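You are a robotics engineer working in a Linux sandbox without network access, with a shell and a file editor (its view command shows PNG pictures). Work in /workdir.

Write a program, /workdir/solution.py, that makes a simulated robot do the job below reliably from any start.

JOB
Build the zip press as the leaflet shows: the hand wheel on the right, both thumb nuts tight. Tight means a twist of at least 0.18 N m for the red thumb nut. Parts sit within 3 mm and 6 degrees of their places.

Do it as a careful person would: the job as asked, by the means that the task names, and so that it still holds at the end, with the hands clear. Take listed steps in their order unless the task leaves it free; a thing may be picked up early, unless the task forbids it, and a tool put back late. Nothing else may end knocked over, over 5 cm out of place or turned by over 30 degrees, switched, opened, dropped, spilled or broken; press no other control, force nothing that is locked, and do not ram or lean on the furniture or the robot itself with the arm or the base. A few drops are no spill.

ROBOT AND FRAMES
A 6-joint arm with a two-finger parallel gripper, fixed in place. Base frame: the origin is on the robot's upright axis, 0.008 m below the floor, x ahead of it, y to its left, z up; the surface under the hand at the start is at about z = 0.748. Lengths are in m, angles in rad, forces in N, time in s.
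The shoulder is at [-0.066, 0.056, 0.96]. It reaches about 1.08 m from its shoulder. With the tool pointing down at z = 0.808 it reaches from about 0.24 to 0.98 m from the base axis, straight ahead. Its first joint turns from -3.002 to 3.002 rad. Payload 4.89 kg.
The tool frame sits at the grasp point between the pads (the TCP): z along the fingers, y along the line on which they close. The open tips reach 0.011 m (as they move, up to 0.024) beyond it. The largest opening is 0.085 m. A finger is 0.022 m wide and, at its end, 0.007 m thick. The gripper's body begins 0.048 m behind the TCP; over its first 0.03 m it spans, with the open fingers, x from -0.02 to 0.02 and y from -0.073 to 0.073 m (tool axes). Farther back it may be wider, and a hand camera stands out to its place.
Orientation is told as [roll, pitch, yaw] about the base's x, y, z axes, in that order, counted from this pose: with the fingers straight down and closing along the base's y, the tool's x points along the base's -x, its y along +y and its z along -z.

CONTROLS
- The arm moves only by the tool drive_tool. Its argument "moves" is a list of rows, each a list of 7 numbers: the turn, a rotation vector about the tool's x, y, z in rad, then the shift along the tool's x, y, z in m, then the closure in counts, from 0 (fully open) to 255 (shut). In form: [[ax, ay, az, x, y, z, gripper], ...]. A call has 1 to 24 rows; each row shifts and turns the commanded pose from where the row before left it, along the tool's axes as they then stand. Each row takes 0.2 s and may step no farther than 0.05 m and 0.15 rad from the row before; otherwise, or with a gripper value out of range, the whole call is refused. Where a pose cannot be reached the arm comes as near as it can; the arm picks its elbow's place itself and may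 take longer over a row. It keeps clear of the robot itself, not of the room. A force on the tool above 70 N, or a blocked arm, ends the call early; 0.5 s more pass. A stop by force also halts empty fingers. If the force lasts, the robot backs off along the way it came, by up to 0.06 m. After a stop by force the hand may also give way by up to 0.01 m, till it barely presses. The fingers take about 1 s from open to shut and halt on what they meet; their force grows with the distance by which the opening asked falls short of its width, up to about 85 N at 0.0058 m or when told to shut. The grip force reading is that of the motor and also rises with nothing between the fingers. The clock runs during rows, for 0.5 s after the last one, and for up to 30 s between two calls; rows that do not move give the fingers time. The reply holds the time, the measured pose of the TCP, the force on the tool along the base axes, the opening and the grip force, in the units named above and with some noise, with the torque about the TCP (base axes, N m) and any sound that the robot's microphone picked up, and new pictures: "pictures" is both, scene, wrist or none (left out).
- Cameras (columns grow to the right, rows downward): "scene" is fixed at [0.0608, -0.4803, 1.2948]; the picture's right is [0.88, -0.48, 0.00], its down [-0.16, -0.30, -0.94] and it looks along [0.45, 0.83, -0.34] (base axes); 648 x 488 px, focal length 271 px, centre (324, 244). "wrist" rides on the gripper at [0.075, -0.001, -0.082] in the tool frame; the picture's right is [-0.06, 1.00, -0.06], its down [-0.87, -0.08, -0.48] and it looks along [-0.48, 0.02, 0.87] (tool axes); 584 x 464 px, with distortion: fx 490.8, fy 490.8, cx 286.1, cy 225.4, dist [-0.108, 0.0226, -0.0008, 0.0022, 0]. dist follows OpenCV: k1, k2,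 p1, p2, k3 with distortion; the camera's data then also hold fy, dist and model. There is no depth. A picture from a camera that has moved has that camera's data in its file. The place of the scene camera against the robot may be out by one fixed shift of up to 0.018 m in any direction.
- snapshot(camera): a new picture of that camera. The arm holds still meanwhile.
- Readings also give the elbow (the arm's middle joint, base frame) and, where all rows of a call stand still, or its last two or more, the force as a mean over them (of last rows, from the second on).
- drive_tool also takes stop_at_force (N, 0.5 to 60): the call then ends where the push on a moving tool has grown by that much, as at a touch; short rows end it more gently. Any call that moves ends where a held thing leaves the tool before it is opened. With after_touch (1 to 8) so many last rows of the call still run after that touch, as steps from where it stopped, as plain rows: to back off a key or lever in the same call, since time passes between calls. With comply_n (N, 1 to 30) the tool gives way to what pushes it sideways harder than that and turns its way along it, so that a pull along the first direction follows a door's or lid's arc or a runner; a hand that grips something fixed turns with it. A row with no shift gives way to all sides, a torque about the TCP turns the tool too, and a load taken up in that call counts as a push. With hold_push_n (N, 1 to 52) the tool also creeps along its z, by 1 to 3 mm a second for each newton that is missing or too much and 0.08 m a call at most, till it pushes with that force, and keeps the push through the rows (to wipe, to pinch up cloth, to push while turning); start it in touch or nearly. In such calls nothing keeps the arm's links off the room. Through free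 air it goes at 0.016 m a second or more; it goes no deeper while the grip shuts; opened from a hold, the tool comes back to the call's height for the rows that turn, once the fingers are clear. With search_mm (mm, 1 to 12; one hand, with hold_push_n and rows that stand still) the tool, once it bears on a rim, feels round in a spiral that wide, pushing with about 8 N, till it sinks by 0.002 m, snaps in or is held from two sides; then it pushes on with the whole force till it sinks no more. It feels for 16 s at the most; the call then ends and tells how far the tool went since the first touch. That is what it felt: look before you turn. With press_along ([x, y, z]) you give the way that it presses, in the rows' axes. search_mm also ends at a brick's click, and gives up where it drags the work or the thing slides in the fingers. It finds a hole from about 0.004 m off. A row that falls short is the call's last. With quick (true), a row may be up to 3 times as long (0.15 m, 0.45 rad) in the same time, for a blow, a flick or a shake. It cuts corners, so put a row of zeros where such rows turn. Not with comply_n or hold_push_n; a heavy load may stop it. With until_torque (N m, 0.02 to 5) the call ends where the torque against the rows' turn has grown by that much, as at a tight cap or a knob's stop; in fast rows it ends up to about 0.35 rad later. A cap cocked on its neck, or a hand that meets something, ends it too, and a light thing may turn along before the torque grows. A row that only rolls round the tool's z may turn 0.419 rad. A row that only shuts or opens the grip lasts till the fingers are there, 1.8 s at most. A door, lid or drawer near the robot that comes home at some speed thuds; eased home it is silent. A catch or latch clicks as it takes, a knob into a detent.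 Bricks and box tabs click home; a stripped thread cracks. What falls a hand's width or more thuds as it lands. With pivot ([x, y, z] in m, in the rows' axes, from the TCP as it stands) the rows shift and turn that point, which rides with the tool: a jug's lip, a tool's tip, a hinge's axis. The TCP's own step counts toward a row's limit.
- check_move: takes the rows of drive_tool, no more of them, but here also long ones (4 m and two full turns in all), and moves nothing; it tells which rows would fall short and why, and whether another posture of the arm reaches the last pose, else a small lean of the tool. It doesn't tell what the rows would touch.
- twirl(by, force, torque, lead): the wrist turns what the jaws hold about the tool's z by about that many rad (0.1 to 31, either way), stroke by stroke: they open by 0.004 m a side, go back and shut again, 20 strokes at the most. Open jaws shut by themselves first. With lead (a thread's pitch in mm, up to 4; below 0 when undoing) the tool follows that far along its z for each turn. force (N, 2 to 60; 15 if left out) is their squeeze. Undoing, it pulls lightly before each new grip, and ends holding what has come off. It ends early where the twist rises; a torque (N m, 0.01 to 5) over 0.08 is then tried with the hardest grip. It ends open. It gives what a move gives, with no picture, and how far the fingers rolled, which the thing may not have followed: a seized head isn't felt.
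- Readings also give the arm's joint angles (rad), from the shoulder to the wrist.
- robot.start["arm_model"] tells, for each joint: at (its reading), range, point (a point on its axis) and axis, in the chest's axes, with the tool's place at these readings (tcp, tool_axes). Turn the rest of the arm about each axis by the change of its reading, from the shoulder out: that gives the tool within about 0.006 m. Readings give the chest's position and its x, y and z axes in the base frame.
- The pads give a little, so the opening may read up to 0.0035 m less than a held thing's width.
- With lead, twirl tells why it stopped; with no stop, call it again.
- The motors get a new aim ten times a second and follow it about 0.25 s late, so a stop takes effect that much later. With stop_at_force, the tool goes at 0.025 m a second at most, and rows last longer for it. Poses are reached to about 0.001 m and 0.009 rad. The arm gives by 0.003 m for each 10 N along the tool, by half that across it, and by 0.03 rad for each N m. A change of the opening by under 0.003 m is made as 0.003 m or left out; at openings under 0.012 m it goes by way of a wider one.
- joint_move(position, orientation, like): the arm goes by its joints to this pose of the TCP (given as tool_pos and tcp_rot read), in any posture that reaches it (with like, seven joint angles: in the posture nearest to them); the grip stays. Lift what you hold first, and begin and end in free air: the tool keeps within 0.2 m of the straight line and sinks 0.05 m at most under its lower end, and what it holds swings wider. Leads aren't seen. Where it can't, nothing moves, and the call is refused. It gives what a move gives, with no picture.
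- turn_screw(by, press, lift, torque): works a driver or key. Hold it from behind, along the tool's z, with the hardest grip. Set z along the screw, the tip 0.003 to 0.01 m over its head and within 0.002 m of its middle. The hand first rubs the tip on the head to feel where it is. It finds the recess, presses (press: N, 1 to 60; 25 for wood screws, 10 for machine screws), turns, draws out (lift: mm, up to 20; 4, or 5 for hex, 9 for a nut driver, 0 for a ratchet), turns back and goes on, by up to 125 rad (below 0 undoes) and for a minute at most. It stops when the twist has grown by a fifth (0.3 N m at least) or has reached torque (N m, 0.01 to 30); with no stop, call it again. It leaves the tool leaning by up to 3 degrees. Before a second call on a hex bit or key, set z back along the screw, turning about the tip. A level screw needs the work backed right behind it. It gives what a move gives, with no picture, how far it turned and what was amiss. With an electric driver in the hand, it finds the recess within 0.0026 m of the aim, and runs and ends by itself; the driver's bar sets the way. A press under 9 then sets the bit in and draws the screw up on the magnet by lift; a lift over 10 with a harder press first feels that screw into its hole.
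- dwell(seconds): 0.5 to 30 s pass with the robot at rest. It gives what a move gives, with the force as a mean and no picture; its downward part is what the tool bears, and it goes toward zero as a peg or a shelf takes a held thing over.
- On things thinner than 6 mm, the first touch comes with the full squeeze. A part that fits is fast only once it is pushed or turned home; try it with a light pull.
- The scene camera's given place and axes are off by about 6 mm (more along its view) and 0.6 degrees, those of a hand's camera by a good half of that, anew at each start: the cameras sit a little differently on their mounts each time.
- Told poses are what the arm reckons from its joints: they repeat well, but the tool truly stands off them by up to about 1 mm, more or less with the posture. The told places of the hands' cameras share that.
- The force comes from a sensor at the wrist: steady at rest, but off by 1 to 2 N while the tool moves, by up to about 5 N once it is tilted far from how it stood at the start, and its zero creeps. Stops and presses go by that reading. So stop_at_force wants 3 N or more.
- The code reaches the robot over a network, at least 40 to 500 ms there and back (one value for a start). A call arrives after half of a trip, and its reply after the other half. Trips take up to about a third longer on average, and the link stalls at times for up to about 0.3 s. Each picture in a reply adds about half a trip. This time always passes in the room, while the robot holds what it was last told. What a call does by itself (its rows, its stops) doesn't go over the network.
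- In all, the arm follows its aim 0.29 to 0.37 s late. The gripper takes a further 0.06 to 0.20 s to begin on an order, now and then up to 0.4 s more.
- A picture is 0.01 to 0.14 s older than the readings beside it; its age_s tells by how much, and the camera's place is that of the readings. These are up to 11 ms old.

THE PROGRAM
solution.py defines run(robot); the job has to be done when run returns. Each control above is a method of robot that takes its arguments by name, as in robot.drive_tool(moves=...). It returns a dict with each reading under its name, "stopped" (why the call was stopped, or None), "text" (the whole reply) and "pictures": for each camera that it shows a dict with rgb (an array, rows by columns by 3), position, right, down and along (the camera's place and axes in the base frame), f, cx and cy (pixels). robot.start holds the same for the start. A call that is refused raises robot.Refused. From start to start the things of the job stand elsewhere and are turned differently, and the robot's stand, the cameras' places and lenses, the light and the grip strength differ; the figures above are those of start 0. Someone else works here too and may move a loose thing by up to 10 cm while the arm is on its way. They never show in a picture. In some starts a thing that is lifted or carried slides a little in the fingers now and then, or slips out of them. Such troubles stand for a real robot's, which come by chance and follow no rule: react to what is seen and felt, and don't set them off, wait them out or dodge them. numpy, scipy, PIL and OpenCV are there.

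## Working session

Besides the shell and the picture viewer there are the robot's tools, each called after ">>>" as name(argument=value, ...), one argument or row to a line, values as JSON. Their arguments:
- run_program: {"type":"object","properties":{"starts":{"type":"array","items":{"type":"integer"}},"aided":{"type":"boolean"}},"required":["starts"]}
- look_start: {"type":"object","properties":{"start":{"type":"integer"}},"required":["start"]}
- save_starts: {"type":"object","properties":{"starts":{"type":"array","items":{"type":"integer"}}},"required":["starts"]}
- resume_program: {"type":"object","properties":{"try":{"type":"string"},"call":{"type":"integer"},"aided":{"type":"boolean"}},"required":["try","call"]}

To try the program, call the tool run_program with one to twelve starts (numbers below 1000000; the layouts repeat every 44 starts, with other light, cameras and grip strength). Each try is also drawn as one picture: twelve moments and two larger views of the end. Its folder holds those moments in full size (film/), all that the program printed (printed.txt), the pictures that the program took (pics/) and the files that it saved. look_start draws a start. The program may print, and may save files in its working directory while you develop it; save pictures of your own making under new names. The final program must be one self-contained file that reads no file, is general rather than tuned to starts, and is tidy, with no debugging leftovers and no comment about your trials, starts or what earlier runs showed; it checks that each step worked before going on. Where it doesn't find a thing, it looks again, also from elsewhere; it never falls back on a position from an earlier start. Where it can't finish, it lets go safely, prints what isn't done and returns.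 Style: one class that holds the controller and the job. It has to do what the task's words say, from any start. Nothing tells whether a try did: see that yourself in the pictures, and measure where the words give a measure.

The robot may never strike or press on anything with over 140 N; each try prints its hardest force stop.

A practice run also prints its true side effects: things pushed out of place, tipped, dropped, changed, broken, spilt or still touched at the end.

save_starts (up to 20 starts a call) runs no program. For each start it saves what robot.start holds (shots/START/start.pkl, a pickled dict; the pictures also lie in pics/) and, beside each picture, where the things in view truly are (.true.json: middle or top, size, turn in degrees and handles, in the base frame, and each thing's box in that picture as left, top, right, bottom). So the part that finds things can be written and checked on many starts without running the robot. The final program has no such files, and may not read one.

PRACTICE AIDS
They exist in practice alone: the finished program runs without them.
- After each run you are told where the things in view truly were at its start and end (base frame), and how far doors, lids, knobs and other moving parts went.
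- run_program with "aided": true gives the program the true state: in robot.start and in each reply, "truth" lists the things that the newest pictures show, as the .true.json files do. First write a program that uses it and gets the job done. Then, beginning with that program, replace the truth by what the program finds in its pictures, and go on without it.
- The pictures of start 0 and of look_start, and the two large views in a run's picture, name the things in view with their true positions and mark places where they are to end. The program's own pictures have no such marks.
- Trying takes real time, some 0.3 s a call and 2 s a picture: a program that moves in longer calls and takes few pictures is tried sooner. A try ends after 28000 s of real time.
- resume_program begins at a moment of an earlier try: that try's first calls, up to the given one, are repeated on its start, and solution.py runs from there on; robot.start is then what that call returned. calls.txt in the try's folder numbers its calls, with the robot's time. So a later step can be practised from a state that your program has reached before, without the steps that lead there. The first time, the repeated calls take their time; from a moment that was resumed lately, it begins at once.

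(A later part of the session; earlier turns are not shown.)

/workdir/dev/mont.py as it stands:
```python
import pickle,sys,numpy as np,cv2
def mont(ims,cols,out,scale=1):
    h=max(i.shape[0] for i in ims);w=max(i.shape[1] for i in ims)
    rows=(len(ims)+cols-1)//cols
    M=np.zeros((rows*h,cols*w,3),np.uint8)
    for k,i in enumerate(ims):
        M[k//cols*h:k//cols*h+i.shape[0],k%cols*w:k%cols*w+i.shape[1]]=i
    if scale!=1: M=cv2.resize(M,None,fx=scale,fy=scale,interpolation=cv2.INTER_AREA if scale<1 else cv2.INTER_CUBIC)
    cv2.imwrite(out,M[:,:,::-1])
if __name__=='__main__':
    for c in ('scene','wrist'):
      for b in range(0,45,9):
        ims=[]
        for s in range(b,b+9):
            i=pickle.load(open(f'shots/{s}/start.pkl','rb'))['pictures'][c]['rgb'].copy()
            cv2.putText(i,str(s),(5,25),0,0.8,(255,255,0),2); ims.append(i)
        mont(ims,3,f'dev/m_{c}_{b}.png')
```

View /workdir/dev/m.png

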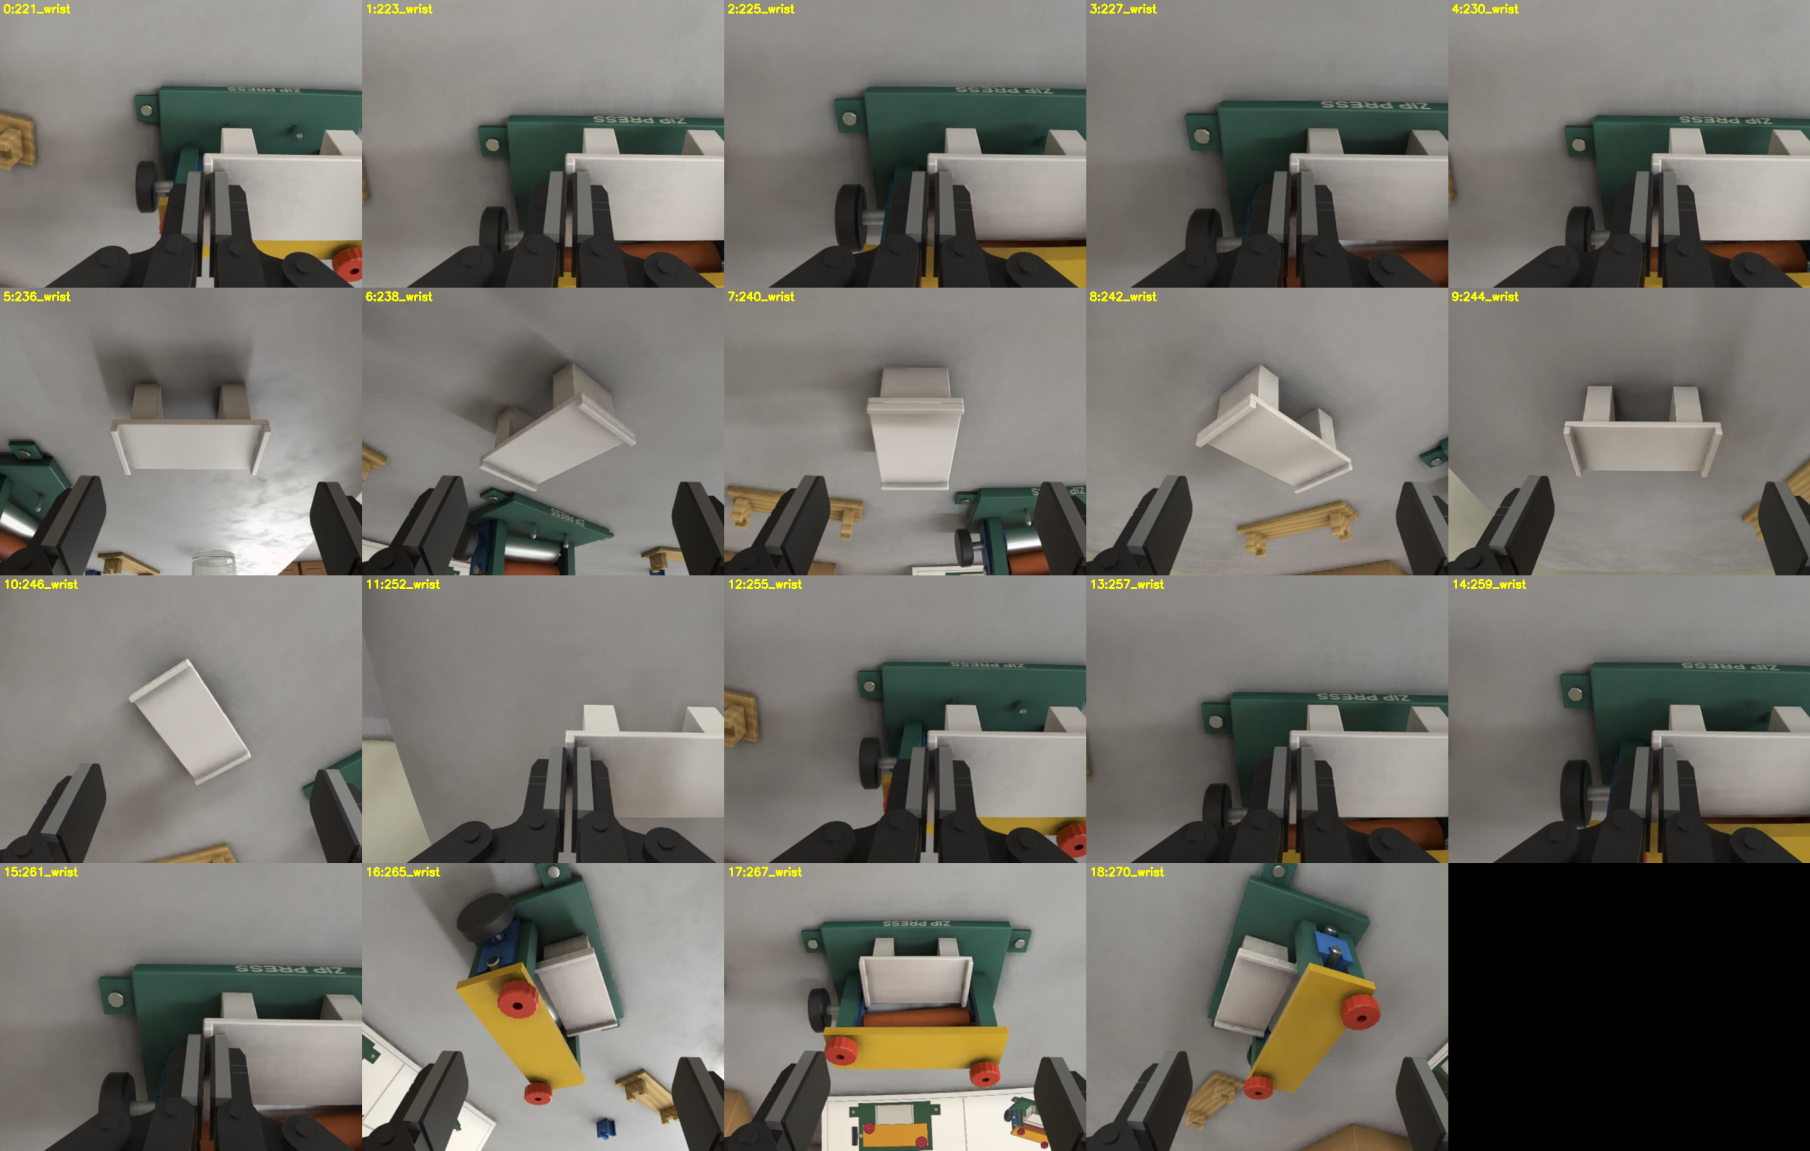

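```bash
cd /workdir && ls src dev runs && wc -l src/*.py && cat src/a_geom.py src/b_shapes.py
```

```text
dev:
base.py
cols.py
crop.py
exp1.py
exp2.py
exp3.py
exp_head.py
frames.pkl
hand.py
lay.py
lib.py
m.png
m2.png
m_scene_0.png
m_scene_18.png
m_scene_27.png
m_scene_36.png
m_scene_9.png
m_wrist_0.png
m_wrist_18.png
m_wrist_27.png
m_wrist_36.png
m_wrist_9.png
map.py
meas.py
meas10.pkl
mont.py
mp.py
state.py

runs:
004_start10
005_start10
006_start10
007_start10
008_start10
009_start10
010_start10

src:
a_geom.py
b_shapes.py
c_vision.py
d_detect.py
e_arm.py
f_kinds.py
g_control.py
  118 src/a_geom.py
   91 src/b_shapes.py
  171 src/c_vision.py
   43 src/d_detect.py
   43 src/e_arm.py
   16 src/f_kinds.py
   94 src/g_control.py
  576 total
from types import SimpleNamespace as Record

import cv2
import numpy as np
from scipy.spatial import ConvexHull
from scipy.spatial.transform import Rotation

MM = 0.001
DEG = np.pi / 180
X, Y, Z = np.eye(3)
DOWN = np.diag([-1.0, 1.0, -1.0])


# ---------------------------------------------------------------- poses (4 x 4 matrices)

def rot(vector):
    return cv2.Rodrigues(np.asarray(vector, float))[0]


def rotvec(matrix):
    return Rotation.from_matrix(matrix).as_rotvec()


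def pose(place=(0, 0, 0), axes=np.eye(3)):
    out = np.eye(4)
    out[:3, :3], out[:3, 3] = axes, place
    return out


def turned(vector):
    return pose(axes=rot(vector))


def inv(frame):
    return pose(-frame[:3, :3].T @ frame[:3, 3], frame[:3, :3].T)


def apply(frame, points):
    return np.asarray(points, float) @ frame[:3, :3].T + frame[:3, 3]


def norm(vectors):
    return np.linalg.norm(vectors, axis=-1)


def unit(vectors):
    return vectors / np.maximum(norm(vectors), 1e-12)[..., None]


def heading(vector):
    return np.arctan2(vector[1], vector[0])


def flat(angle):
    return np.array([np.cos(angle), np.sin(angle), 0.0])


def wrap(angle):
    return (angle + np.pi) % (2 * np.pi) - np.pi


def gap(a, b):
    """Distance and angle between two poses."""
    return norm(a[:3, 3] - b[:3, 3]), norm(rotvec(a[:3, :3].T @ b[:3, :3]))


# ---------------------------------------------------------------- shapes: unions of convex solids, in mm

def box(xs, ys, zs):
    return np.array([[x, y, z] for x in xs for y in ys for z in zs], float)


def lathe(profile, at=(0, 0), sides=32):
    """A solid of revolution about an upright axis, from (radius, height) pairs."""
    angles = (np.arange(sides) + 0.5) * 2 * np.pi / sides
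    return np.array([[at[0] + r * np.cos(a), at[1] + r * np.sin(a), h] for r, h in profile for a in angles])


def spindle(profile, sides=32):
    """A solid of revolution about x."""
    return lathe(profile, sides=sides)[:, [2, 0, 1]]


def make_body(solids):
    """Convex solids (given in mm) with their face planes, in m."""
    solids = [np.asarray(solid, float) * MM for solid in solids]
    return Record(solids=solids, planes=[np.unique(ConvexHull(s).equations.round(7), axis=0) for s in solids])


def distance(body, points):
    """How far points lie outside a body at the least; below 0 inside."""
    return np.min([(points @ p[:, :3].T + p[:, 3]).max(-1) for p in body.planes], axis=0)


def make_shape(solids, step):
    """A body with points, step mm apart, along the edges that show on its outside."""
    body, rows = make_body(solids), []
    for solid in body.solids:
        hull = ConvexHull(solid)
        for face, neighbours in enumerate(hull.neighbors):
            for corner, other in enumerate(neighbours):
                n1, n2 = hull.equations[face, :3], hull.equations[other, :3]
                if other > face and n1 @ n2 < 0.9999:
                    a, b = solid[np.delete(hull.simplices[face], corner)]
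                    count = max(1, round(norm(b - a) / (step * MM)))
                    rows += [(a + (b - a) * (k + 0.5) / count, b - a, n1, n2) for k in range(count)]
    points, along, n1, n2 = np.array(rows).transpose(1, 0, 2)
    cosine = (n1 * n2).sum(1, keepdims=True)
    first, second, outer = (distance(body, points + 0.05 * MM * way) < 0 for way in
                            (n1 - unit(n2 - cosine * n1), n2 - unit(n1 - cosine * n2), n1 + n2))
    keep = (~first & ~second & ~outer) | (outer & (first != second))
    return Record(**vars(body), points=points[keep], along=unit(along[keep]), n1=n1[keep], n2=n2[keep],
                  sharp=cosine[keep, 0] < 0.9)


def scaled(shape, scale):
    return Record(**{**vars(shape), 'points': shape.points * scale, 'solids': [s * scale for s in shape.solids],
                     'planes': [p * [1, 1, 1, scale] for p in shape.planes]})


SIDES = (-1, 1)
PLATE_TOP, POST_TOP, STUD_TOP, PIN_TOP = 12, 84, 98, 30
POST_X, POST_Y, PIN_Y = 60, 17.4, -44
BLOCK_HEIGHT, AXLE_IN_BLOCK, AXLE_ON_REST = 30, 24, 31
BRIDGE_UNDER, BRIDGE_TOP, NUT_HEIGHT = 11.5, 19.5, 16
SHELF_DECK, SHELF_TOP, RAIL_X = 38, 43, 43.4


def frame_solids():
    """The press frame: its origin lies on the table under the rollers' middle, x to the right, y to the back."""
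    solids = [np.vstack([box((-85, 85), (-75, 35), (1, 11)), box((-84, 84), (-74, 34), (0, PLATE_TOP))])]
    for side in SIDES:
        solids += [box((85 * side, 107 * side), (-67, -43), (0, 4)),
                   lathe([(4.8, 4), (4.8, 7)], (97 * side, -55), 16),
                   lathe([(2.6, PLATE_TOP), (2.6, 27), (1.4, PIN_TOP)], (28 * side, PIN_Y), 16),
                   lathe([(3, POST_TOP), (3, 95.5), (1.8, STUD_TOP)], (POST_X * side, -POST_Y * side), 16)]
        for row in SIDES:
            post = np.vstack([box((-7, 7), (-7, 7), (PLATE_TOP, 82)), box((-5.5, 5.5), (-5.5, 5.5), [POST_TOP])])
            solids.append(post + [POST_X * side, POST_Y * row, 0])
    return solids


def block_solids():
    solids = [box((-10.4, 10.4), (-10, 10), (0, 19))]
    for row in SIDES:
        solids.append(np.vstack([box((-10.4, 10.4), (5.4 * row, 10 * row), (19, 28)),
                                 box((-10.4, 10.4), (6.6 * row, 10 * row), [BLOCK_HEIGHT])]))
        solids += [box((7.4 * side, 10.4 * side), (10 * row, 14.5 * row), (0, BLOCK_HEIGHT)) for side in SIDES]
    return solids


def roller_solids(wheel):
    solids = [spindle([(13.2, -48.4), (14.7, -46.9), (14.7, 46.9), (13.2, 48.4)]),
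              spindle([(4.3, -74), (5, -73.3)] + ([(5, 88)] if wheel else [(5, 73.3), (4.3, 74)]), 16)]
    return solids + [spindle([(20, 88), (22, 90), (22, 100), (20, 102)])] * wheel


def rest_solids():
    solids = [box((-75, 75), (-25, 25), (0, 6))]
    for side in SIDES:
        solids.append(box((52 * side, 63 * side), (-15, 15), (6, 26)))
        solids += [box((52 * side, 63 * side), (7 * row, 15 * row), (26, 34)) for row in SIDES]
    return solids


def bridge_solids():
    """The holes are drawn as very flat discs."""
    return ([box((-75, 75), (-25, 25), (BRIDGE_UNDER, BRIDGE_TOP))]
            + [lathe([(3.7, 19), (3.7, BRIDGE_TOP + 0.15)], (POST_X * side, -POST_Y * side), 16) for side in SIDES])


def nut_solids():
    return [lathe([(13, 6), (13, 15.4), (12.4, NUT_HEIGHT)]), lathe([(7.5, 0), (7.5, 6)], sides=16),
            lathe([(3.1, 15), (3.1, NUT_HEIGHT + 0.15)], sides=16)]


def shelf_solids():
    solids = [box((-45, 45), (-25, 25), (34, SHELF_DECK))]
    for side in SIDES:
        solids += [box((41.8 * side, 45 * side), (-25, 25), (SHELF_DECK, SHELF_TOP)),
                   box((20 * side, 36 * side), (-20, 20), (0, 34))]
    return solids


def tip_reach(width):
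    """How far the fingertips reach beyond the TCP at this opening."""
    return np.sqrt(0.0575 ** 2 - (width / 2 - 0.0057) ** 2) - 0.033


def finger_solids(width):
    """Pads, finger bodies and linkages in the tool frame (mm)."""
    half, tip = width / 2 / MM, tip_reach(width) / MM
    parts = [box((-11, 11), (half, half + 7), (tip - 38, tip)),
             np.vstack([box((-7.5, 7.5), (half + 5, half + 10), [tip - 6]),
                        box((-7.5, 7.5), (half + 5, half + 12.5), (tip - 10, tip - 40))]),
             np.vstack([box((-13.5, 13.5), (half + 7, half + 16), [tip - 37]),
                        box((-13.5, 13.5), (half + 7, half + 32), (tip - 44, tip - 56)),
                        box((-13.5, 13.5), (42, 70 - (42.5 - half) * 0.25), (-62, -90))]),
             np.vstack([box((-19.5, 19.5), (half + 1, half + 14), (tip - 38.5, tip - 50)),
                        box((-19.5, 19.5), (7, 20), [-80])])]
    return [part * [1, side, 1] for part in parts for side in SIDES]


def hand_solids():
    """The palm, the camera on its stalk, the housing opposite it and the wrist, in the tool frame (mm)."""
    return [box((-20, 20), (-20, 20), (-48, -78)), lathe([(34, -72), (42, -85), (42, -185)], sides=12),
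            lathe([(55, -185), (55, -300)], sides=12),
            box((62, 102), (-17, 17), (-74, -114)), box((35, 70), (-8, 8), (-90, -110)),
            box((-60, -35), (-19, 19), (-82, -135))]
```

```bash
cd /workdir && cat src/c_vision.py src/d_detect.py
```

```text
# ---------------------------------------------------------------- cameras

def told_camera(picture):
    left, _, right = np.linalg.svd(np.c_[picture['right'], picture['down'], picture['along']])
    return pose(picture['position'], left @ right)


def make_view(picture):
    """A picture made ready for measuring. In hsv, its commonest colour, the table's, is a grey of brightness 1."""
    image = cv2.GaussianBlur(np.asarray(picture['rgb'], np.float32), (0, 0), 0.7)
    inside = np.pad(np.ones(np.subtract(image.shape[:2], 10), np.uint8), 5)
    lens = np.array([[picture['f'], 0, picture['cx']], [0, picture.get('fy', picture['f']), picture['cy']], [0, 0, 1]])
    colours = image[:image.shape[0] * 2 // 3:4, ::4].reshape(-1, 3)
    pale = colours.min(1) / (colours.max(1) + 1)
    grey = np.median(colours[pale >= min(0.62, np.quantile(pale, 0.8))], axis=0) + 1
    return Record(image=image, hsv=cv2.cvtColor(image / grey, cv2.COLOR_RGB2HSV), lens=lens,
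                  dist=np.array(picture.get('dist', np.zeros(5)), float), told=told_camera(picture),
                  camera=told_camera(picture), inside=inside, clear=inside, fingers=(),
                  grain=max(0.5, float(np.median(norm(np.diff(image[::4], axis=1))))))


def project(view, points):
    """Pixels of points that are given in the camera's frame."""
    depth = np.maximum(points[..., 2], 1e-3)
    x, y = points[..., 0] / depth, points[..., 1] / depth
    k1, k2, p1, p2, k3 = view.dist
    r2 = np.minimum(x * x + y * y, 1.5)
    radial = 1 + r2 * (k1 + r2 * (k2 + r2 * k3))
    a, b = np.clip(x, -1.2, 1.2), np.clip(y, -1.2, 1.2)
    u = x * radial + 2 * p1 * a * b + p2 * (r2 + 2 * a * a)
    v = y * radial + 2 * p2 * a * b + p1 * (r2 + 2 * b * b)
    return np.stack([view.lens[0, 0] * u + view.lens[0, 2], view.lens[1, 1] * v + view.lens[1, 2]], -1)


def pixels(view, points):
    return project(view, apply(inv(view.camera), points))


def sight(view, spots):
    """Lines of sight (base axes) through pixels."""
    plain = cv2.undistortPoints(np.asarray(spots, float).reshape(-1, 1, 2), view.lens, view.dist).reshape(-1, 2)
    return unit(np.c_[plain, np.ones(len(plain))] @ view.camera[:3, :3].T)


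def at_height(view, spots, height):
    ways, eye = sight(view, spots), view.camera[:3, 3]
    return eye + ways * ((height - eye[2]) / np.minimum(ways[:, 2:], -1e-3))


def sample(image, spots, mode=cv2.INTER_LINEAR):
    spots = np.asarray(spots, np.float32)
    grid = spots.reshape(spots.shape[0], -1, 2)
    return cv2.remap(image, grid, None, mode).reshape(spots.shape[:-1] + image.shape[2:])


def shadowed(shape, points, eye):
    """Which points the shape hides from the eye (all in the shape's frame)."""
    ways = eye - points
    starts = points + unit(ways) * 0.3 * MM
    hidden = np.zeros(len(points), bool)
    for planes in shape.planes:
        height = starts @ planes[:, :3].T + planes[:, 3] + 0.02 * MM
        slope = ways @ planes[:, :3].T
        slope[np.abs(slope) < 1e-12] = 1e-12
        cross = -height / slope
        hidden |= np.where(slope < 0, cross, 0).max(1).clip(0) < np.where(slope > 0, cross, 1).min(1).clip(max=1)
    return hidden


def outline(view, shape, place):
    """The pixels that a shape covers."""
    mask = np.zeros(view.clear.shape, np.uint8)
    to_camera = inv(view.camera) @ place
    for solid in shape.solids:
        spots = project(view, apply(to_camera, solid)).clip(-4000, 4000)
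        cv2.fillConvexPoly(mask, cv2.convexHull(np.round(spots * 16).astype(np.int32)), 1, shift=4)
    return mask


# ---------------------------------------------------------------- fitting a shape's edges to pictures

def visible_edges(view, shape, place, others=()):
    """Indices of the edge points that this view shows; others are (shape, pose) pairs that may hide them."""
    eye = apply(inv(place), view.camera[:3, 3])
    ways = eye - shape.points
    front1, front2 = (ways * shape.n1).sum(1) > 0, (ways * shape.n2).sum(1) > 0
    index = np.flatnonzero((front1 != front2) | (front1 & shape.sharp))
    if len(index):
        spots = pixels(view, apply(place, shape.points[index]))
        index = index[sample(view.clear, spots, cv2.INTER_NEAREST) > 0]
    index = index[~shadowed(shape, shape.points[index], eye)]
    for other, other_place in (*others, *view.fingers):
        points = apply(inv(other_place) @ place, shape.points[index])
        index = index[~shadowed(other, points, apply(inv(other_place), view.camera[:3, 3]))]
    return index, (front1 != front2)[index]


def edge_offsets(view, spots, normals, reach):
    """For each spot, the offset along its normal of the likeliest edge in the picture, and that edge's contrast."""
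    steps = np.arange(-reach - 1.5, reach + 1.6, 0.5)
    line = spots[:, None] + steps[None, :, None] * normals[:, None]
    aside = (normals[:, ::-1] * [1, -1])[:, None]
    colour = sum(sample(view.image, line + k * aside) for k in (-1.2, 0, 1.2)) / 3
    slope = norm(colour[:, 2:] - colour[:, :-2])
    before, here, after = slope[:, :-2], slope[:, 1:-1], slope[:, 2:]
    steps = steps[2:-2]
    merit = np.sqrt(here) * ((here >= before) & (here > after)) * np.exp(-(steps / reach) ** 2)
    best = (np.arange(len(spots)), merit.argmax(1))
    bend = np.minimum(before[best] - 2 * here[best] + after[best], -1e-9)
    offset = steps[best[1]] + np.clip(0.25 * (before[best] - after[best]) / bend, -0.25, 0.25)
    return offset, here[best] * (merit[best] > 0) / view.grain


def edge_terms(view, shape, place, seen, reach):
    """Residuals (px), weights and their derivatives by the shape's pose and scale and by the camera's pose."""
    index, rim = seen
    to_camera = inv(view.camera) @ place
    own = shape.points[index]
    points = apply(to_camera, own)
    spots = project(view, points)
    slopes = np.stack([project(view, points + 1e-6 * axis) - spots for axis in (X, Y, Z)], -1) * 1e6
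    tangents = np.einsum('nij,nj->ni', slopes, shape.along[index] @ to_camera[:3, :3].T)
    normals = unit(tangents[:, ::-1] * [1, -1])
    offset, contrast = edge_offsets(view, spots, normals, reach)
    pull = np.einsum('ni,nij->nj', normals, slopes)
    own_pull = pull @ to_camera[:3, :3]
    length = np.minimum(norm(tangents) / norm(pull), 1) * np.where(rim, 1, 0.5)
    found = np.clip((contrast - 2) / 4, 0, 1)
    return Record(offset=offset, length=length, found=found, spots=spots, normals=normals,
                  weight=length * found / (1 + (offset / (0.35 * reach)) ** 2) ** 2,
                  by_pose=np.c_[own_pull, np.cross(own, own_pull), (own_pull * own).sum(1)],
                  by_camera=-np.c_[pull, np.cross(points, pull)])


def agreement(terms):
    """The share of a shape's visible edges that the pictures show where they should be."""
    total = sum(t.length.sum() for t in terms)
    return sum((t.length * t.found * np.exp(-t.offset ** 2)).sum() for t in terms) / max(total, 10)


def nudge(step):
    return pose(step[:3], rot(step[3:6]))


def measure(views, shape, place, reach, others=()):
    seen = [(view, visible_edges(view, shape, place, others)) for view in views]
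    return [edge_terms(view, shape, place, edges, reach) for view, edges in seen if len(edges[0]) > 3]


def fit(views, shape, place, spread, reaches, others=(), axes=np.eye(3)):
    """Moves a shape till its edges lie on those in the views; gives its pose and how well they agree.

    spread tells how far it may be off along and about the given axes; reaches, how far to look (px) in each round.
    """
    total, stiffness = np.zeros(6), np.diag(1 / np.maximum(spread, 1e-7) ** 2)
    for reach in reaches:
        seen = [(view, visible_edges(view, shape, place, others)) for view in views]
        for _ in range(2):
            basis = np.kron(np.eye(2), place[:3, :3].T @ axes)
            normal, side = stiffness.copy(), -stiffness @ total
            for view, edges in seen:
                if len(edges[0]) > 3:
                    terms = edge_terms(view, shape, place, edges, reach)
                    slopes = terms.by_pose[:, :6] @ basis
                    normal += slopes.T @ (slopes * terms.weight[:, None])
                    side += slopes.T @ (terms.weight * terms.offset)
            step = np.linalg.solve(normal, side)
            total, place = total + step, place @ nudge(basis @ step)
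    return place, agreement(measure(views, shape, place, 2, others))


# ---------------------------------------------------------------- finding things by their colour

def coloured(view, hue, saturation):
    """Pixels within a range of hue (degrees) and over a saturation, with the table taken as grey."""
    h, s, v = view.hsv.transpose(2, 0, 1)
    return (((h - hue[0]) % 360 < hue[1] - hue[0]) & (s > saturation) & (v > 0.12) & (view.clear > 0)).astype(np.uint8)


def patches(view, mask, height, areas):
    """The connected parts of a mask whose area (mm^2, taken at that height) is in a range, largest first."""
    count, labels, stats, middles = cv2.connectedComponentsWithStats(mask)
    found = []
    for k in sorted(range(1, count), key=lambda k: -stats[k, 4]):
        if stats[k, 4] > 25:
            away = norm(at_height(view, middles[k], height)[0] - view.camera[:3, 3])
            if areas[0] < stats[k, 4] * (away / view.lens[0, 0] / MM) ** 2 < areas[1]:
                found.append((labels == k).astype(np.uint8))
    return found


def middle_of(mask):
    moments = cv2.moments(mask)
    return np.array([moments['m10'], moments['m01']]) / max(moments['m00'], 1)


def lay_over(view, patch, shape, stances, headings):
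    """Poses, from stances turned to each heading, in which a shape covers a patch: (overlap, pose), best first."""
    found, spot, area = [], middle_of(patch), cv2.countNonZero(patch)
    for stance in stances:
        height = apply(stance, shape.points.mean(0))[2]
        target = at_height(view, spot, height)[0]
        for angle in headings:
            place = turned(Z * angle) @ stance
            place[:3, 3] += target - apply(place, shape.points.mean(0))
            drawn = outline(view, shape, place) & view.clear
            if drawn.any():
                place[:3, 3] += target - at_height(view, middle_of(drawn), height)[0]
                drawn = outline(view, shape, place) & view.clear
                both = cv2.countNonZero(drawn & patch)
                found.append((both / (area + cv2.countNonZero(drawn) - both), place))
    return sorted(found, key=lambda entry: -entry[0])
```

```bash
cd /workdir && cat src/e_arm.py src/f_kinds.py src/g_control.py dev/exp_head.py dev/lib.py
```

```text
# ---------------------------------------------------------------- the arm's kinematics (elbow up, wrist down)

def read_arm(start):
    """Link lengths and joint ranges from the robot's own model."""
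    model = start['arm_model']
    points, axes = np.array(model['point']), np.array(model['axis'])
    across = np.eye(3) - np.outer(axes[1], axes[1])
    return Record(base=start['chest position'] + points[0], upper=norm(across @ (points[3] - points[1])),
                  fore=norm(across @ (points[4] - points[3])), offset=(points[6] - points[0]) @ axes[1],
                  wrist=abs((points[6] - points[5]) @ axes[5]), hand=(model['tcp'] - points[5]) @ axes[6],
                  limits=np.delete(model['range'], 2, axis=0))


def tool_pose(arm, joints):
    q1, q2, q3, q4, q5, q6 = joints
    out, wrist = flat(q1), rot(Z * q1) @ rot(Y * (q2 + q3 - q4))
    axes = wrist @ rot(X * (np.pi / 2 - q5)) @ DOWN @ rot(Z * q6)
    place = (arm.base + arm.upper * (out * np.sin(q2) + Z * np.cos(q2))
             + arm.fore * (out * np.sin(q2 + q3) + Z * np.cos(q2 + q3))
             + wrist @ [arm.wrist, arm.offset, 0] + arm.hand * axes[:, 2])
    return pose(place, axes)


def joints_for(arm, tool, spare=1.0):
    """The joint angles for a tool pose, or None unless it is reached with some room to spare."""
    centre = tool[:3, 3] - arm.hand * tool[:3, 2] - arm.base
    if norm(centre[:2]) < 0.2 + 0.08 * spare:
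        return None
    q1 = heading(centre) - np.arcsin(arm.offset / norm(centre[:2]))
    out, aside = flat(q1), flat(q1 + np.pi / 2)
    link = unit(np.cross(tool[:3, 2], aside))
    far, high = (centre - arm.wrist * link) @ out, (centre - arm.wrist * link)[2]
    span = np.hypot(far, high)
    if not 0.17 + 0.05 * spare < span < arm.upper + arm.fore - 0.005 * spare:
        return None
    q3 = np.arccos((span ** 2 - arm.upper ** 2 - arm.fore ** 2) / (2 * arm.upper * arm.fore))
    q2 = np.arctan2(far, high) - np.arctan2(arm.fore * np.sin(q3), arm.upper + arm.fore * np.cos(q3))
    joints = np.array([q1, q2, q3, q2 + q3 + np.arctan2(link[2], link @ out), np.arccos(tool[:3, 2] @ aside),
                       np.arctan2(link @ tool[:3, 1], -link @ tool[:3, 0])])
    inside = np.all((joints > arm.limits[:, 0] + 0.1 * spare) & (joints < arm.limits[:, 1] - 0.1 * spare))
    return joints if inside and np.sin(joints[4]) > 0.4 * spare else None


def closure_for(opening):
    return float(np.clip(round(255 * (1 - opening / 0.085)), 0, 255))


KINDS = {
    'frame': Record(solids=frame_solids(), step=3),
    'block': Record(solids=block_solids(), step=1.5),
    'silver': Record(solids=roller_solids(True), step=2.5),
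    'orange': Record(solids=roller_solids(False), step=2.5),
    'rest': Record(solids=rest_solids(), step=3),
    'bridge': Record(solids=bridge_solids(), step=2.5),
    'nut': Record(solids=nut_solids(), step=1.5),
    'shelf': Record(solids=shelf_solids(), step=2.5),
}


class ZipPressBuilder:
    """Drives the robot and builds the press. A step that can't be done raises RuntimeError."""

    def __init__(self, robot):
        self.robot = robot
        self.arm = read_arm(robot.start)
        self.take_readings(robot.start)
        self.aim, self.aim_checks = self.tool.copy(), 1
        self.closure = closure_for(self.width)
        self.told_mount = inv(self.tool) @ told_camera(robot.start['pictures']['wrist'])
        self.mount_error = np.eye(4)
        self.shapes = {name: make_shape(kind.solids, kind.step) for name, kind in KINDS.items()}
        self.scale, self.frame, self.table = 1.0, None, None

    # ------------------------------------------------------------ moving

    def take_readings(self, reply):
        self.tool = pose(reply['tool_pos'], Rotation.from_euler('xyz', reply['tcp_rot']).as_matrix() @ DOWN)
        self.joints = np.delete(reply['joint angles'], 2)
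        self.force, self.torque = np.array(reply['contact_force']), np.array(reply['ft_torque'])
        self.width, self.squeeze = reply['gripper_width'], reply['gripper_force']
        self.reply = reply

    def reset_aim(self):
        """Takes the commanded pose from the readings, after a call that ended at a place of its own."""
        self.aim, self.aim_checks = self.tool.copy(), 1

    def drive(self, goals, pace=0.045, **options):
        """Moves through tool poses in straight lines, pace metres a row; tells whether it got to the end."""
        rows, here = [], self.aim
        for goal in goals:
            turn, shift = rotvec(here[:3, :3].T @ goal[:3, :3]), goal[:3, 3] - here[:3, 3]
            count = max(1, int(np.ceil(max(norm(shift) / pace, norm(turn) / 0.145))))
            rows += [[*turn / count, *(here[:3, :3] @ rot(turn * k / count)).T @ shift / count, self.closure]
                     for k in range(count)]
            here = goal
        for first in range(0, len(rows), 24):
            self.take_readings(self.robot.drive_tool(moves=np.array(rows[first:first + 24]).tolist(), **options))
            if self.reply['stopped'] or 'out of reach' in self.reply['text']:
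                self.reset_aim()
                return False
        self.aim_checks += 1
        error = inv(here) @ self.tool
        if 'comply_n' in options or 'hold_push_n' in options or norm(error[:3, 3]) > 0.01:
            self.reset_aim()
        else:
            self.aim = here @ nudge(np.r_[error[:3, 3], rotvec(error[:3, :3])] / min(self.aim_checks, 5))
        return True

    def set_jaws(self, opening):
        self.closure = closure_for(opening)
        self.take_readings(self.robot.drive_tool(moves=[[0, 0, 0, 0, 0, 0, self.closure]]))

    # ------------------------------------------------------------ looking

    def look(self):
        """A picture from the wrist, with the fingers masked out."""
        view = make_view(self.robot.snapshot(camera='wrist')['pictures']['wrist'])
        view.tool, view.width = view.told @ inv(self.told_mount), self.width
        self.place_camera(view)
        return view

    def place_camera(self, view):
        view.camera = view.told @ self.mount_error
        fingers = outline(view, make_body(finger_solids(view.width)), view.tool)
        view.clear = view.inside & (1 - cv2.dilate(fingers, np.ones((13, 13), np.uint8)))

    def viewpoint(self, target, way, dip, away):
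        """The tool pose that puts the wrist camera away metres from a target, heading that way and dipped so."""
        along, right = flat(way) * np.cos(dip) - Z * np.sin(dip), flat(way + np.pi / 2)
        camera = pose(target - along * away, np.c_[right, np.cross(along, right), along])
        return camera @ inv(self.told_mount @ self.mount_error)

    def calibrate(self, views):
        """Fits the frame's pose and size together with the wrist camera's true seat; gives the agreement."""
        stiffness = np.diag(1 / np.r_[[0.005] * 3, [0.01] * 3, [1] * 3, 1e-7, 1e-7, 1, 1] ** 2)
        total = np.zeros(13)
        for reach in (16, 16, 12, 12, 9, 9, 6, 6, 4, 4, 3, 3, 2, 2, 2):
            normal, side = stiffness.copy(), -stiffness @ total
            for terms in measure(views, self.shapes['frame'], self.frame, reach):
                slopes = np.c_[terms.by_camera, terms.by_pose]
                normal += slopes.T @ (slopes * terms.weight[:, None])
                side += slopes.T @ (terms.weight * terms.offset)
            step = np.linalg.solve(normal, side)
            total += step
            self.mount_error, self.frame = self.mount_error @ nudge(step[:6]), self.frame @ nudge(step[6:12])
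            self.scale *= 1 + step[12]
            self.shapes = {name: scaled(shape, 1 + step[12]) for name, shape in self.shapes.items()}
            for view in views:
                self.place_camera(view)
        self.table = self.frame[2, 3]
        return agreement(measure(views, self.shapes['frame'], self.frame, 2))

import pickle
np.set_printoptions(precision=2,suppress=True,linewidth=200)
class Dev(ZipPressBuilder):
    def take_readings(s,r):
        super().take_readings(r); s.n=getattr(s,'n',-1)+1
    def look(s):
        v=super().look(); s.n+=1; s.views=getattr(s,'views',[])+[v]; return v
    def say(s,t):
        T=inv(s.frame)@s.tool
        extra=[l for l in s.reply['text'].split('\n') if l.split(':')[0] not in ('t','tool_pos','tcp_rot','contact_force','ft_torque','gripper_width','gripper_force','joint angles','elbow','chest position','chest axes',"joints allow a turn about the tool's z of")]
        print(f'[{s.n}]',t,s.reply['t'],T[:3,3]*1e3,'F',s.frame[:3,:3].T@s.force,'M',s.frame[:3,:3].T@s.torque,'w',s.width,s.squeeze,extra)
    def travel(s,goal,H=0.2):
        a=s.aim.copy(); b=goal.copy(); a[2,3]=max(a[2,3],s.table+H); b[2,3]=max(b[2,3],s.table+H)
        qa,qb=joints_for(s.arm,a,0),joints_for(s.arm,b,0)
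        n=int(max(gap(a,b)[0]/.04,np.abs(qa-qb).max()/.13))+1
        return s.drive([tool_pose(s.arm,qa+(qb-qa)*k/n) for k in range(n+1)]+[goal])
    def setup(s):
        s.frame=pose((.556,.316,.745),rot(Z*-48.5*DEG)); s.table=.745; h=heading(s.frame[:3,1]); V=[]
        for way,dip,away in ((0,75,.42),(0,88,.25),(0,50,.24),(75,60,.24),(140,65,.27),(-75,60,.24)):
            s.travel(s.viewpoint(apply(s.frame,[0,-.01,.05]),h+way*DEG,dip*DEG,away),0.1); V.append(s.look())
            print(np.array(gap(tool_pose(s.arm,s.joints),s.tool))*1e3,(joints_for(s.arm,s.tool)-s.joints)*1e3,np.array(gap(s.aim,s.tool))*1e3)
        print('cal',s.calibrate(V),s.scale,s.frame[:3,3]*1e3,heading(s.frame[:3,0])/DEG,s.mount_error[:3,3]*1e3,rotvec(s.mount_error[:3,:3])/DEG)
    def locate(s,kind,xy,yaw,z=0,way=None):
        P=pose((*xy,s.table+z*MM*s.scale),rot(Z*yaw*DEG))
        s.travel(s.viewpoint(P[:3,3]+Z*.02,heading(P[:3,3]) if way is None else way,65*DEG,.24)); v=s.look()
        P,a=fit([v],s.shapes[kind],P,[.01,.01,0,0,0,.2*(kind!='nut')],[8,5,3,2]); print('located',kind,P[:3,3]*1e3,heading(P[:3,0])/DEG,a); return P
    def inhand(s,kind,G):
        v=s.look(); v.clear=v.inside; v.fingers=[(make_body(finger_solids(v.width)),v.tool)]
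        P,a=fit([v],s.shapes[kind],v.tool@G,[.003,.001,.003,.01,.1,.01],[10,6,4,3,2],axes=v.tool[:3,:3]); v.fit=(kind,P)
        H=inv(v.tool)@P; print('inhand',kind,H[:3,3]*1e3,'d',(H[:3,3]-G[:3,3])*1e3,rotvec(H[:3,:3]@G[:3,:3].T)/DEG,round(a,2)); return H
    def pick(s,kind,P,c,axis,w,depth,want,op=.012):
        # c: grip point (mm), closing axis, tips go depth beyond c; camera side as near as may be to want
        y=P[:3,:3]@axis; x=np.cross(y,-Z)
        if x@want<0: x,y=-x,-y
        T=pose(apply(P,np.array(c)*MM*s.scale)+Z*(tip_reach(w)-depth),np.c_[x,y,-Z])
        s.closure=closure_for(w+op); s.travel(pose(Z*.04)@T); s.drive([T],.01); s.say('down')
        G=inv(s.tool)@P; G[1,3]=(inv(T)@P)[1,3]
        s.set_jaws(0); s.say('shut'); s.drive([pose(Z*.05)@T],.02); s.say('lift'); return s.inhand(kind,G)
    def save(s):
        pickle.dump(dict(views=[Record(**{k:(x if k!='image' else x.astype(np.uint8)) for k,x in vars(v).items() if k!='hsv'}) for v in s.views],frame=s.frame,scale=s.scale,mount_error=s.mount_error,told_mount=s.told_mount),open('log.pkl','wb'))
    def at(s,x,y,z): return s.frame@pose(np.array([x,y,z])*MM*s.scale)
    def near(s,goal,G,want):
        c=[goal,goal@turned(Z*np.pi)]; return max(c,key=lambda g:(g@inv(G))[:3,0]@want)
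import os
os.environ['OPENBLAS_NUM_THREADS']='1'
import pickle,glob,sys,os
sys.path.insert(0,'/workdir/dev')
from mont import mont
for f in sorted(glob.glob('/workdir/src/*.py')): exec(compile(open(f).read(),f,'exec'))
np.set_printoptions(precision=3,suppress=True,linewidth=200)
def mkview(p):
    u,_,v=np.linalg.svd(np.array([p['right'],p['down'],p['along']]).T)
    cam=pose(p['position'],u@v)
    im=cv2.GaussianBlur(p['rgb'].astype(np.float32),(0,0),0.7)
    clear=np.zeros(im.shape[:2],np.uint8); clear[5:-5,5:-5]=1
    if 'dist' in p: clear[298:,:178]=0; clear[305:,495:]=0
    g=np.median(norm(im[:,1:]-im[:,:-1]))
    return Record(rgb=p['rgb'],image=im,told=cam,camera=cam.copy(),dist=np.array(p.get('dist',np.zeros(5)),float),clear=clear,fingers=(),grain=max(g,0.5),
       lens=np.array([[p['f'],0,p['cx']],[0,p.get('fy',p['f']),p['cy']],[0,0,1.]]))
def draw(view,shape,place,z=2,crop=True,others=(),im=None):
    if im is None:
        im=cv2.resize(view.rgb,None,fx=z,fy=z,interpolation=cv2.INTER_CUBIC); im=(255*(im/255.)**0.7).astype(np.uint8)
    seen=visible_edges(view,shape,place,others)
    if len(seen[0])==0: return im
    t=edge_terms(view,shape,place,seen,2)
    for s,o,f in zip(t.spots,t.offset,t.found):
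        c=(255,255,0) if f>0.5 and abs(o)<0.6 else (255,0,0) if f>.5 else (255,0,255)
        cv2.circle(im,tuple(np.round(((s+.5)*z-.5)*16).astype(int)),14,c,-1,cv2.LINE_AA,4)
    if crop:
        a=np.maximum((t.spots.min(0)-12)*z,0).astype(int); b=((t.spots.max(0)+12)*z).astype(int)
        im=im[a[1]:b[1],a[0]:b[0]]
    return im
_mk=mkview
def mkview(p):
    v=_mk(p); v.hsv=cv2.cvtColor((v.image/np.median(v.image[v.clear>0],0)).astype(np.float32),cv2.COLOR_RGB2HSV); return v
```

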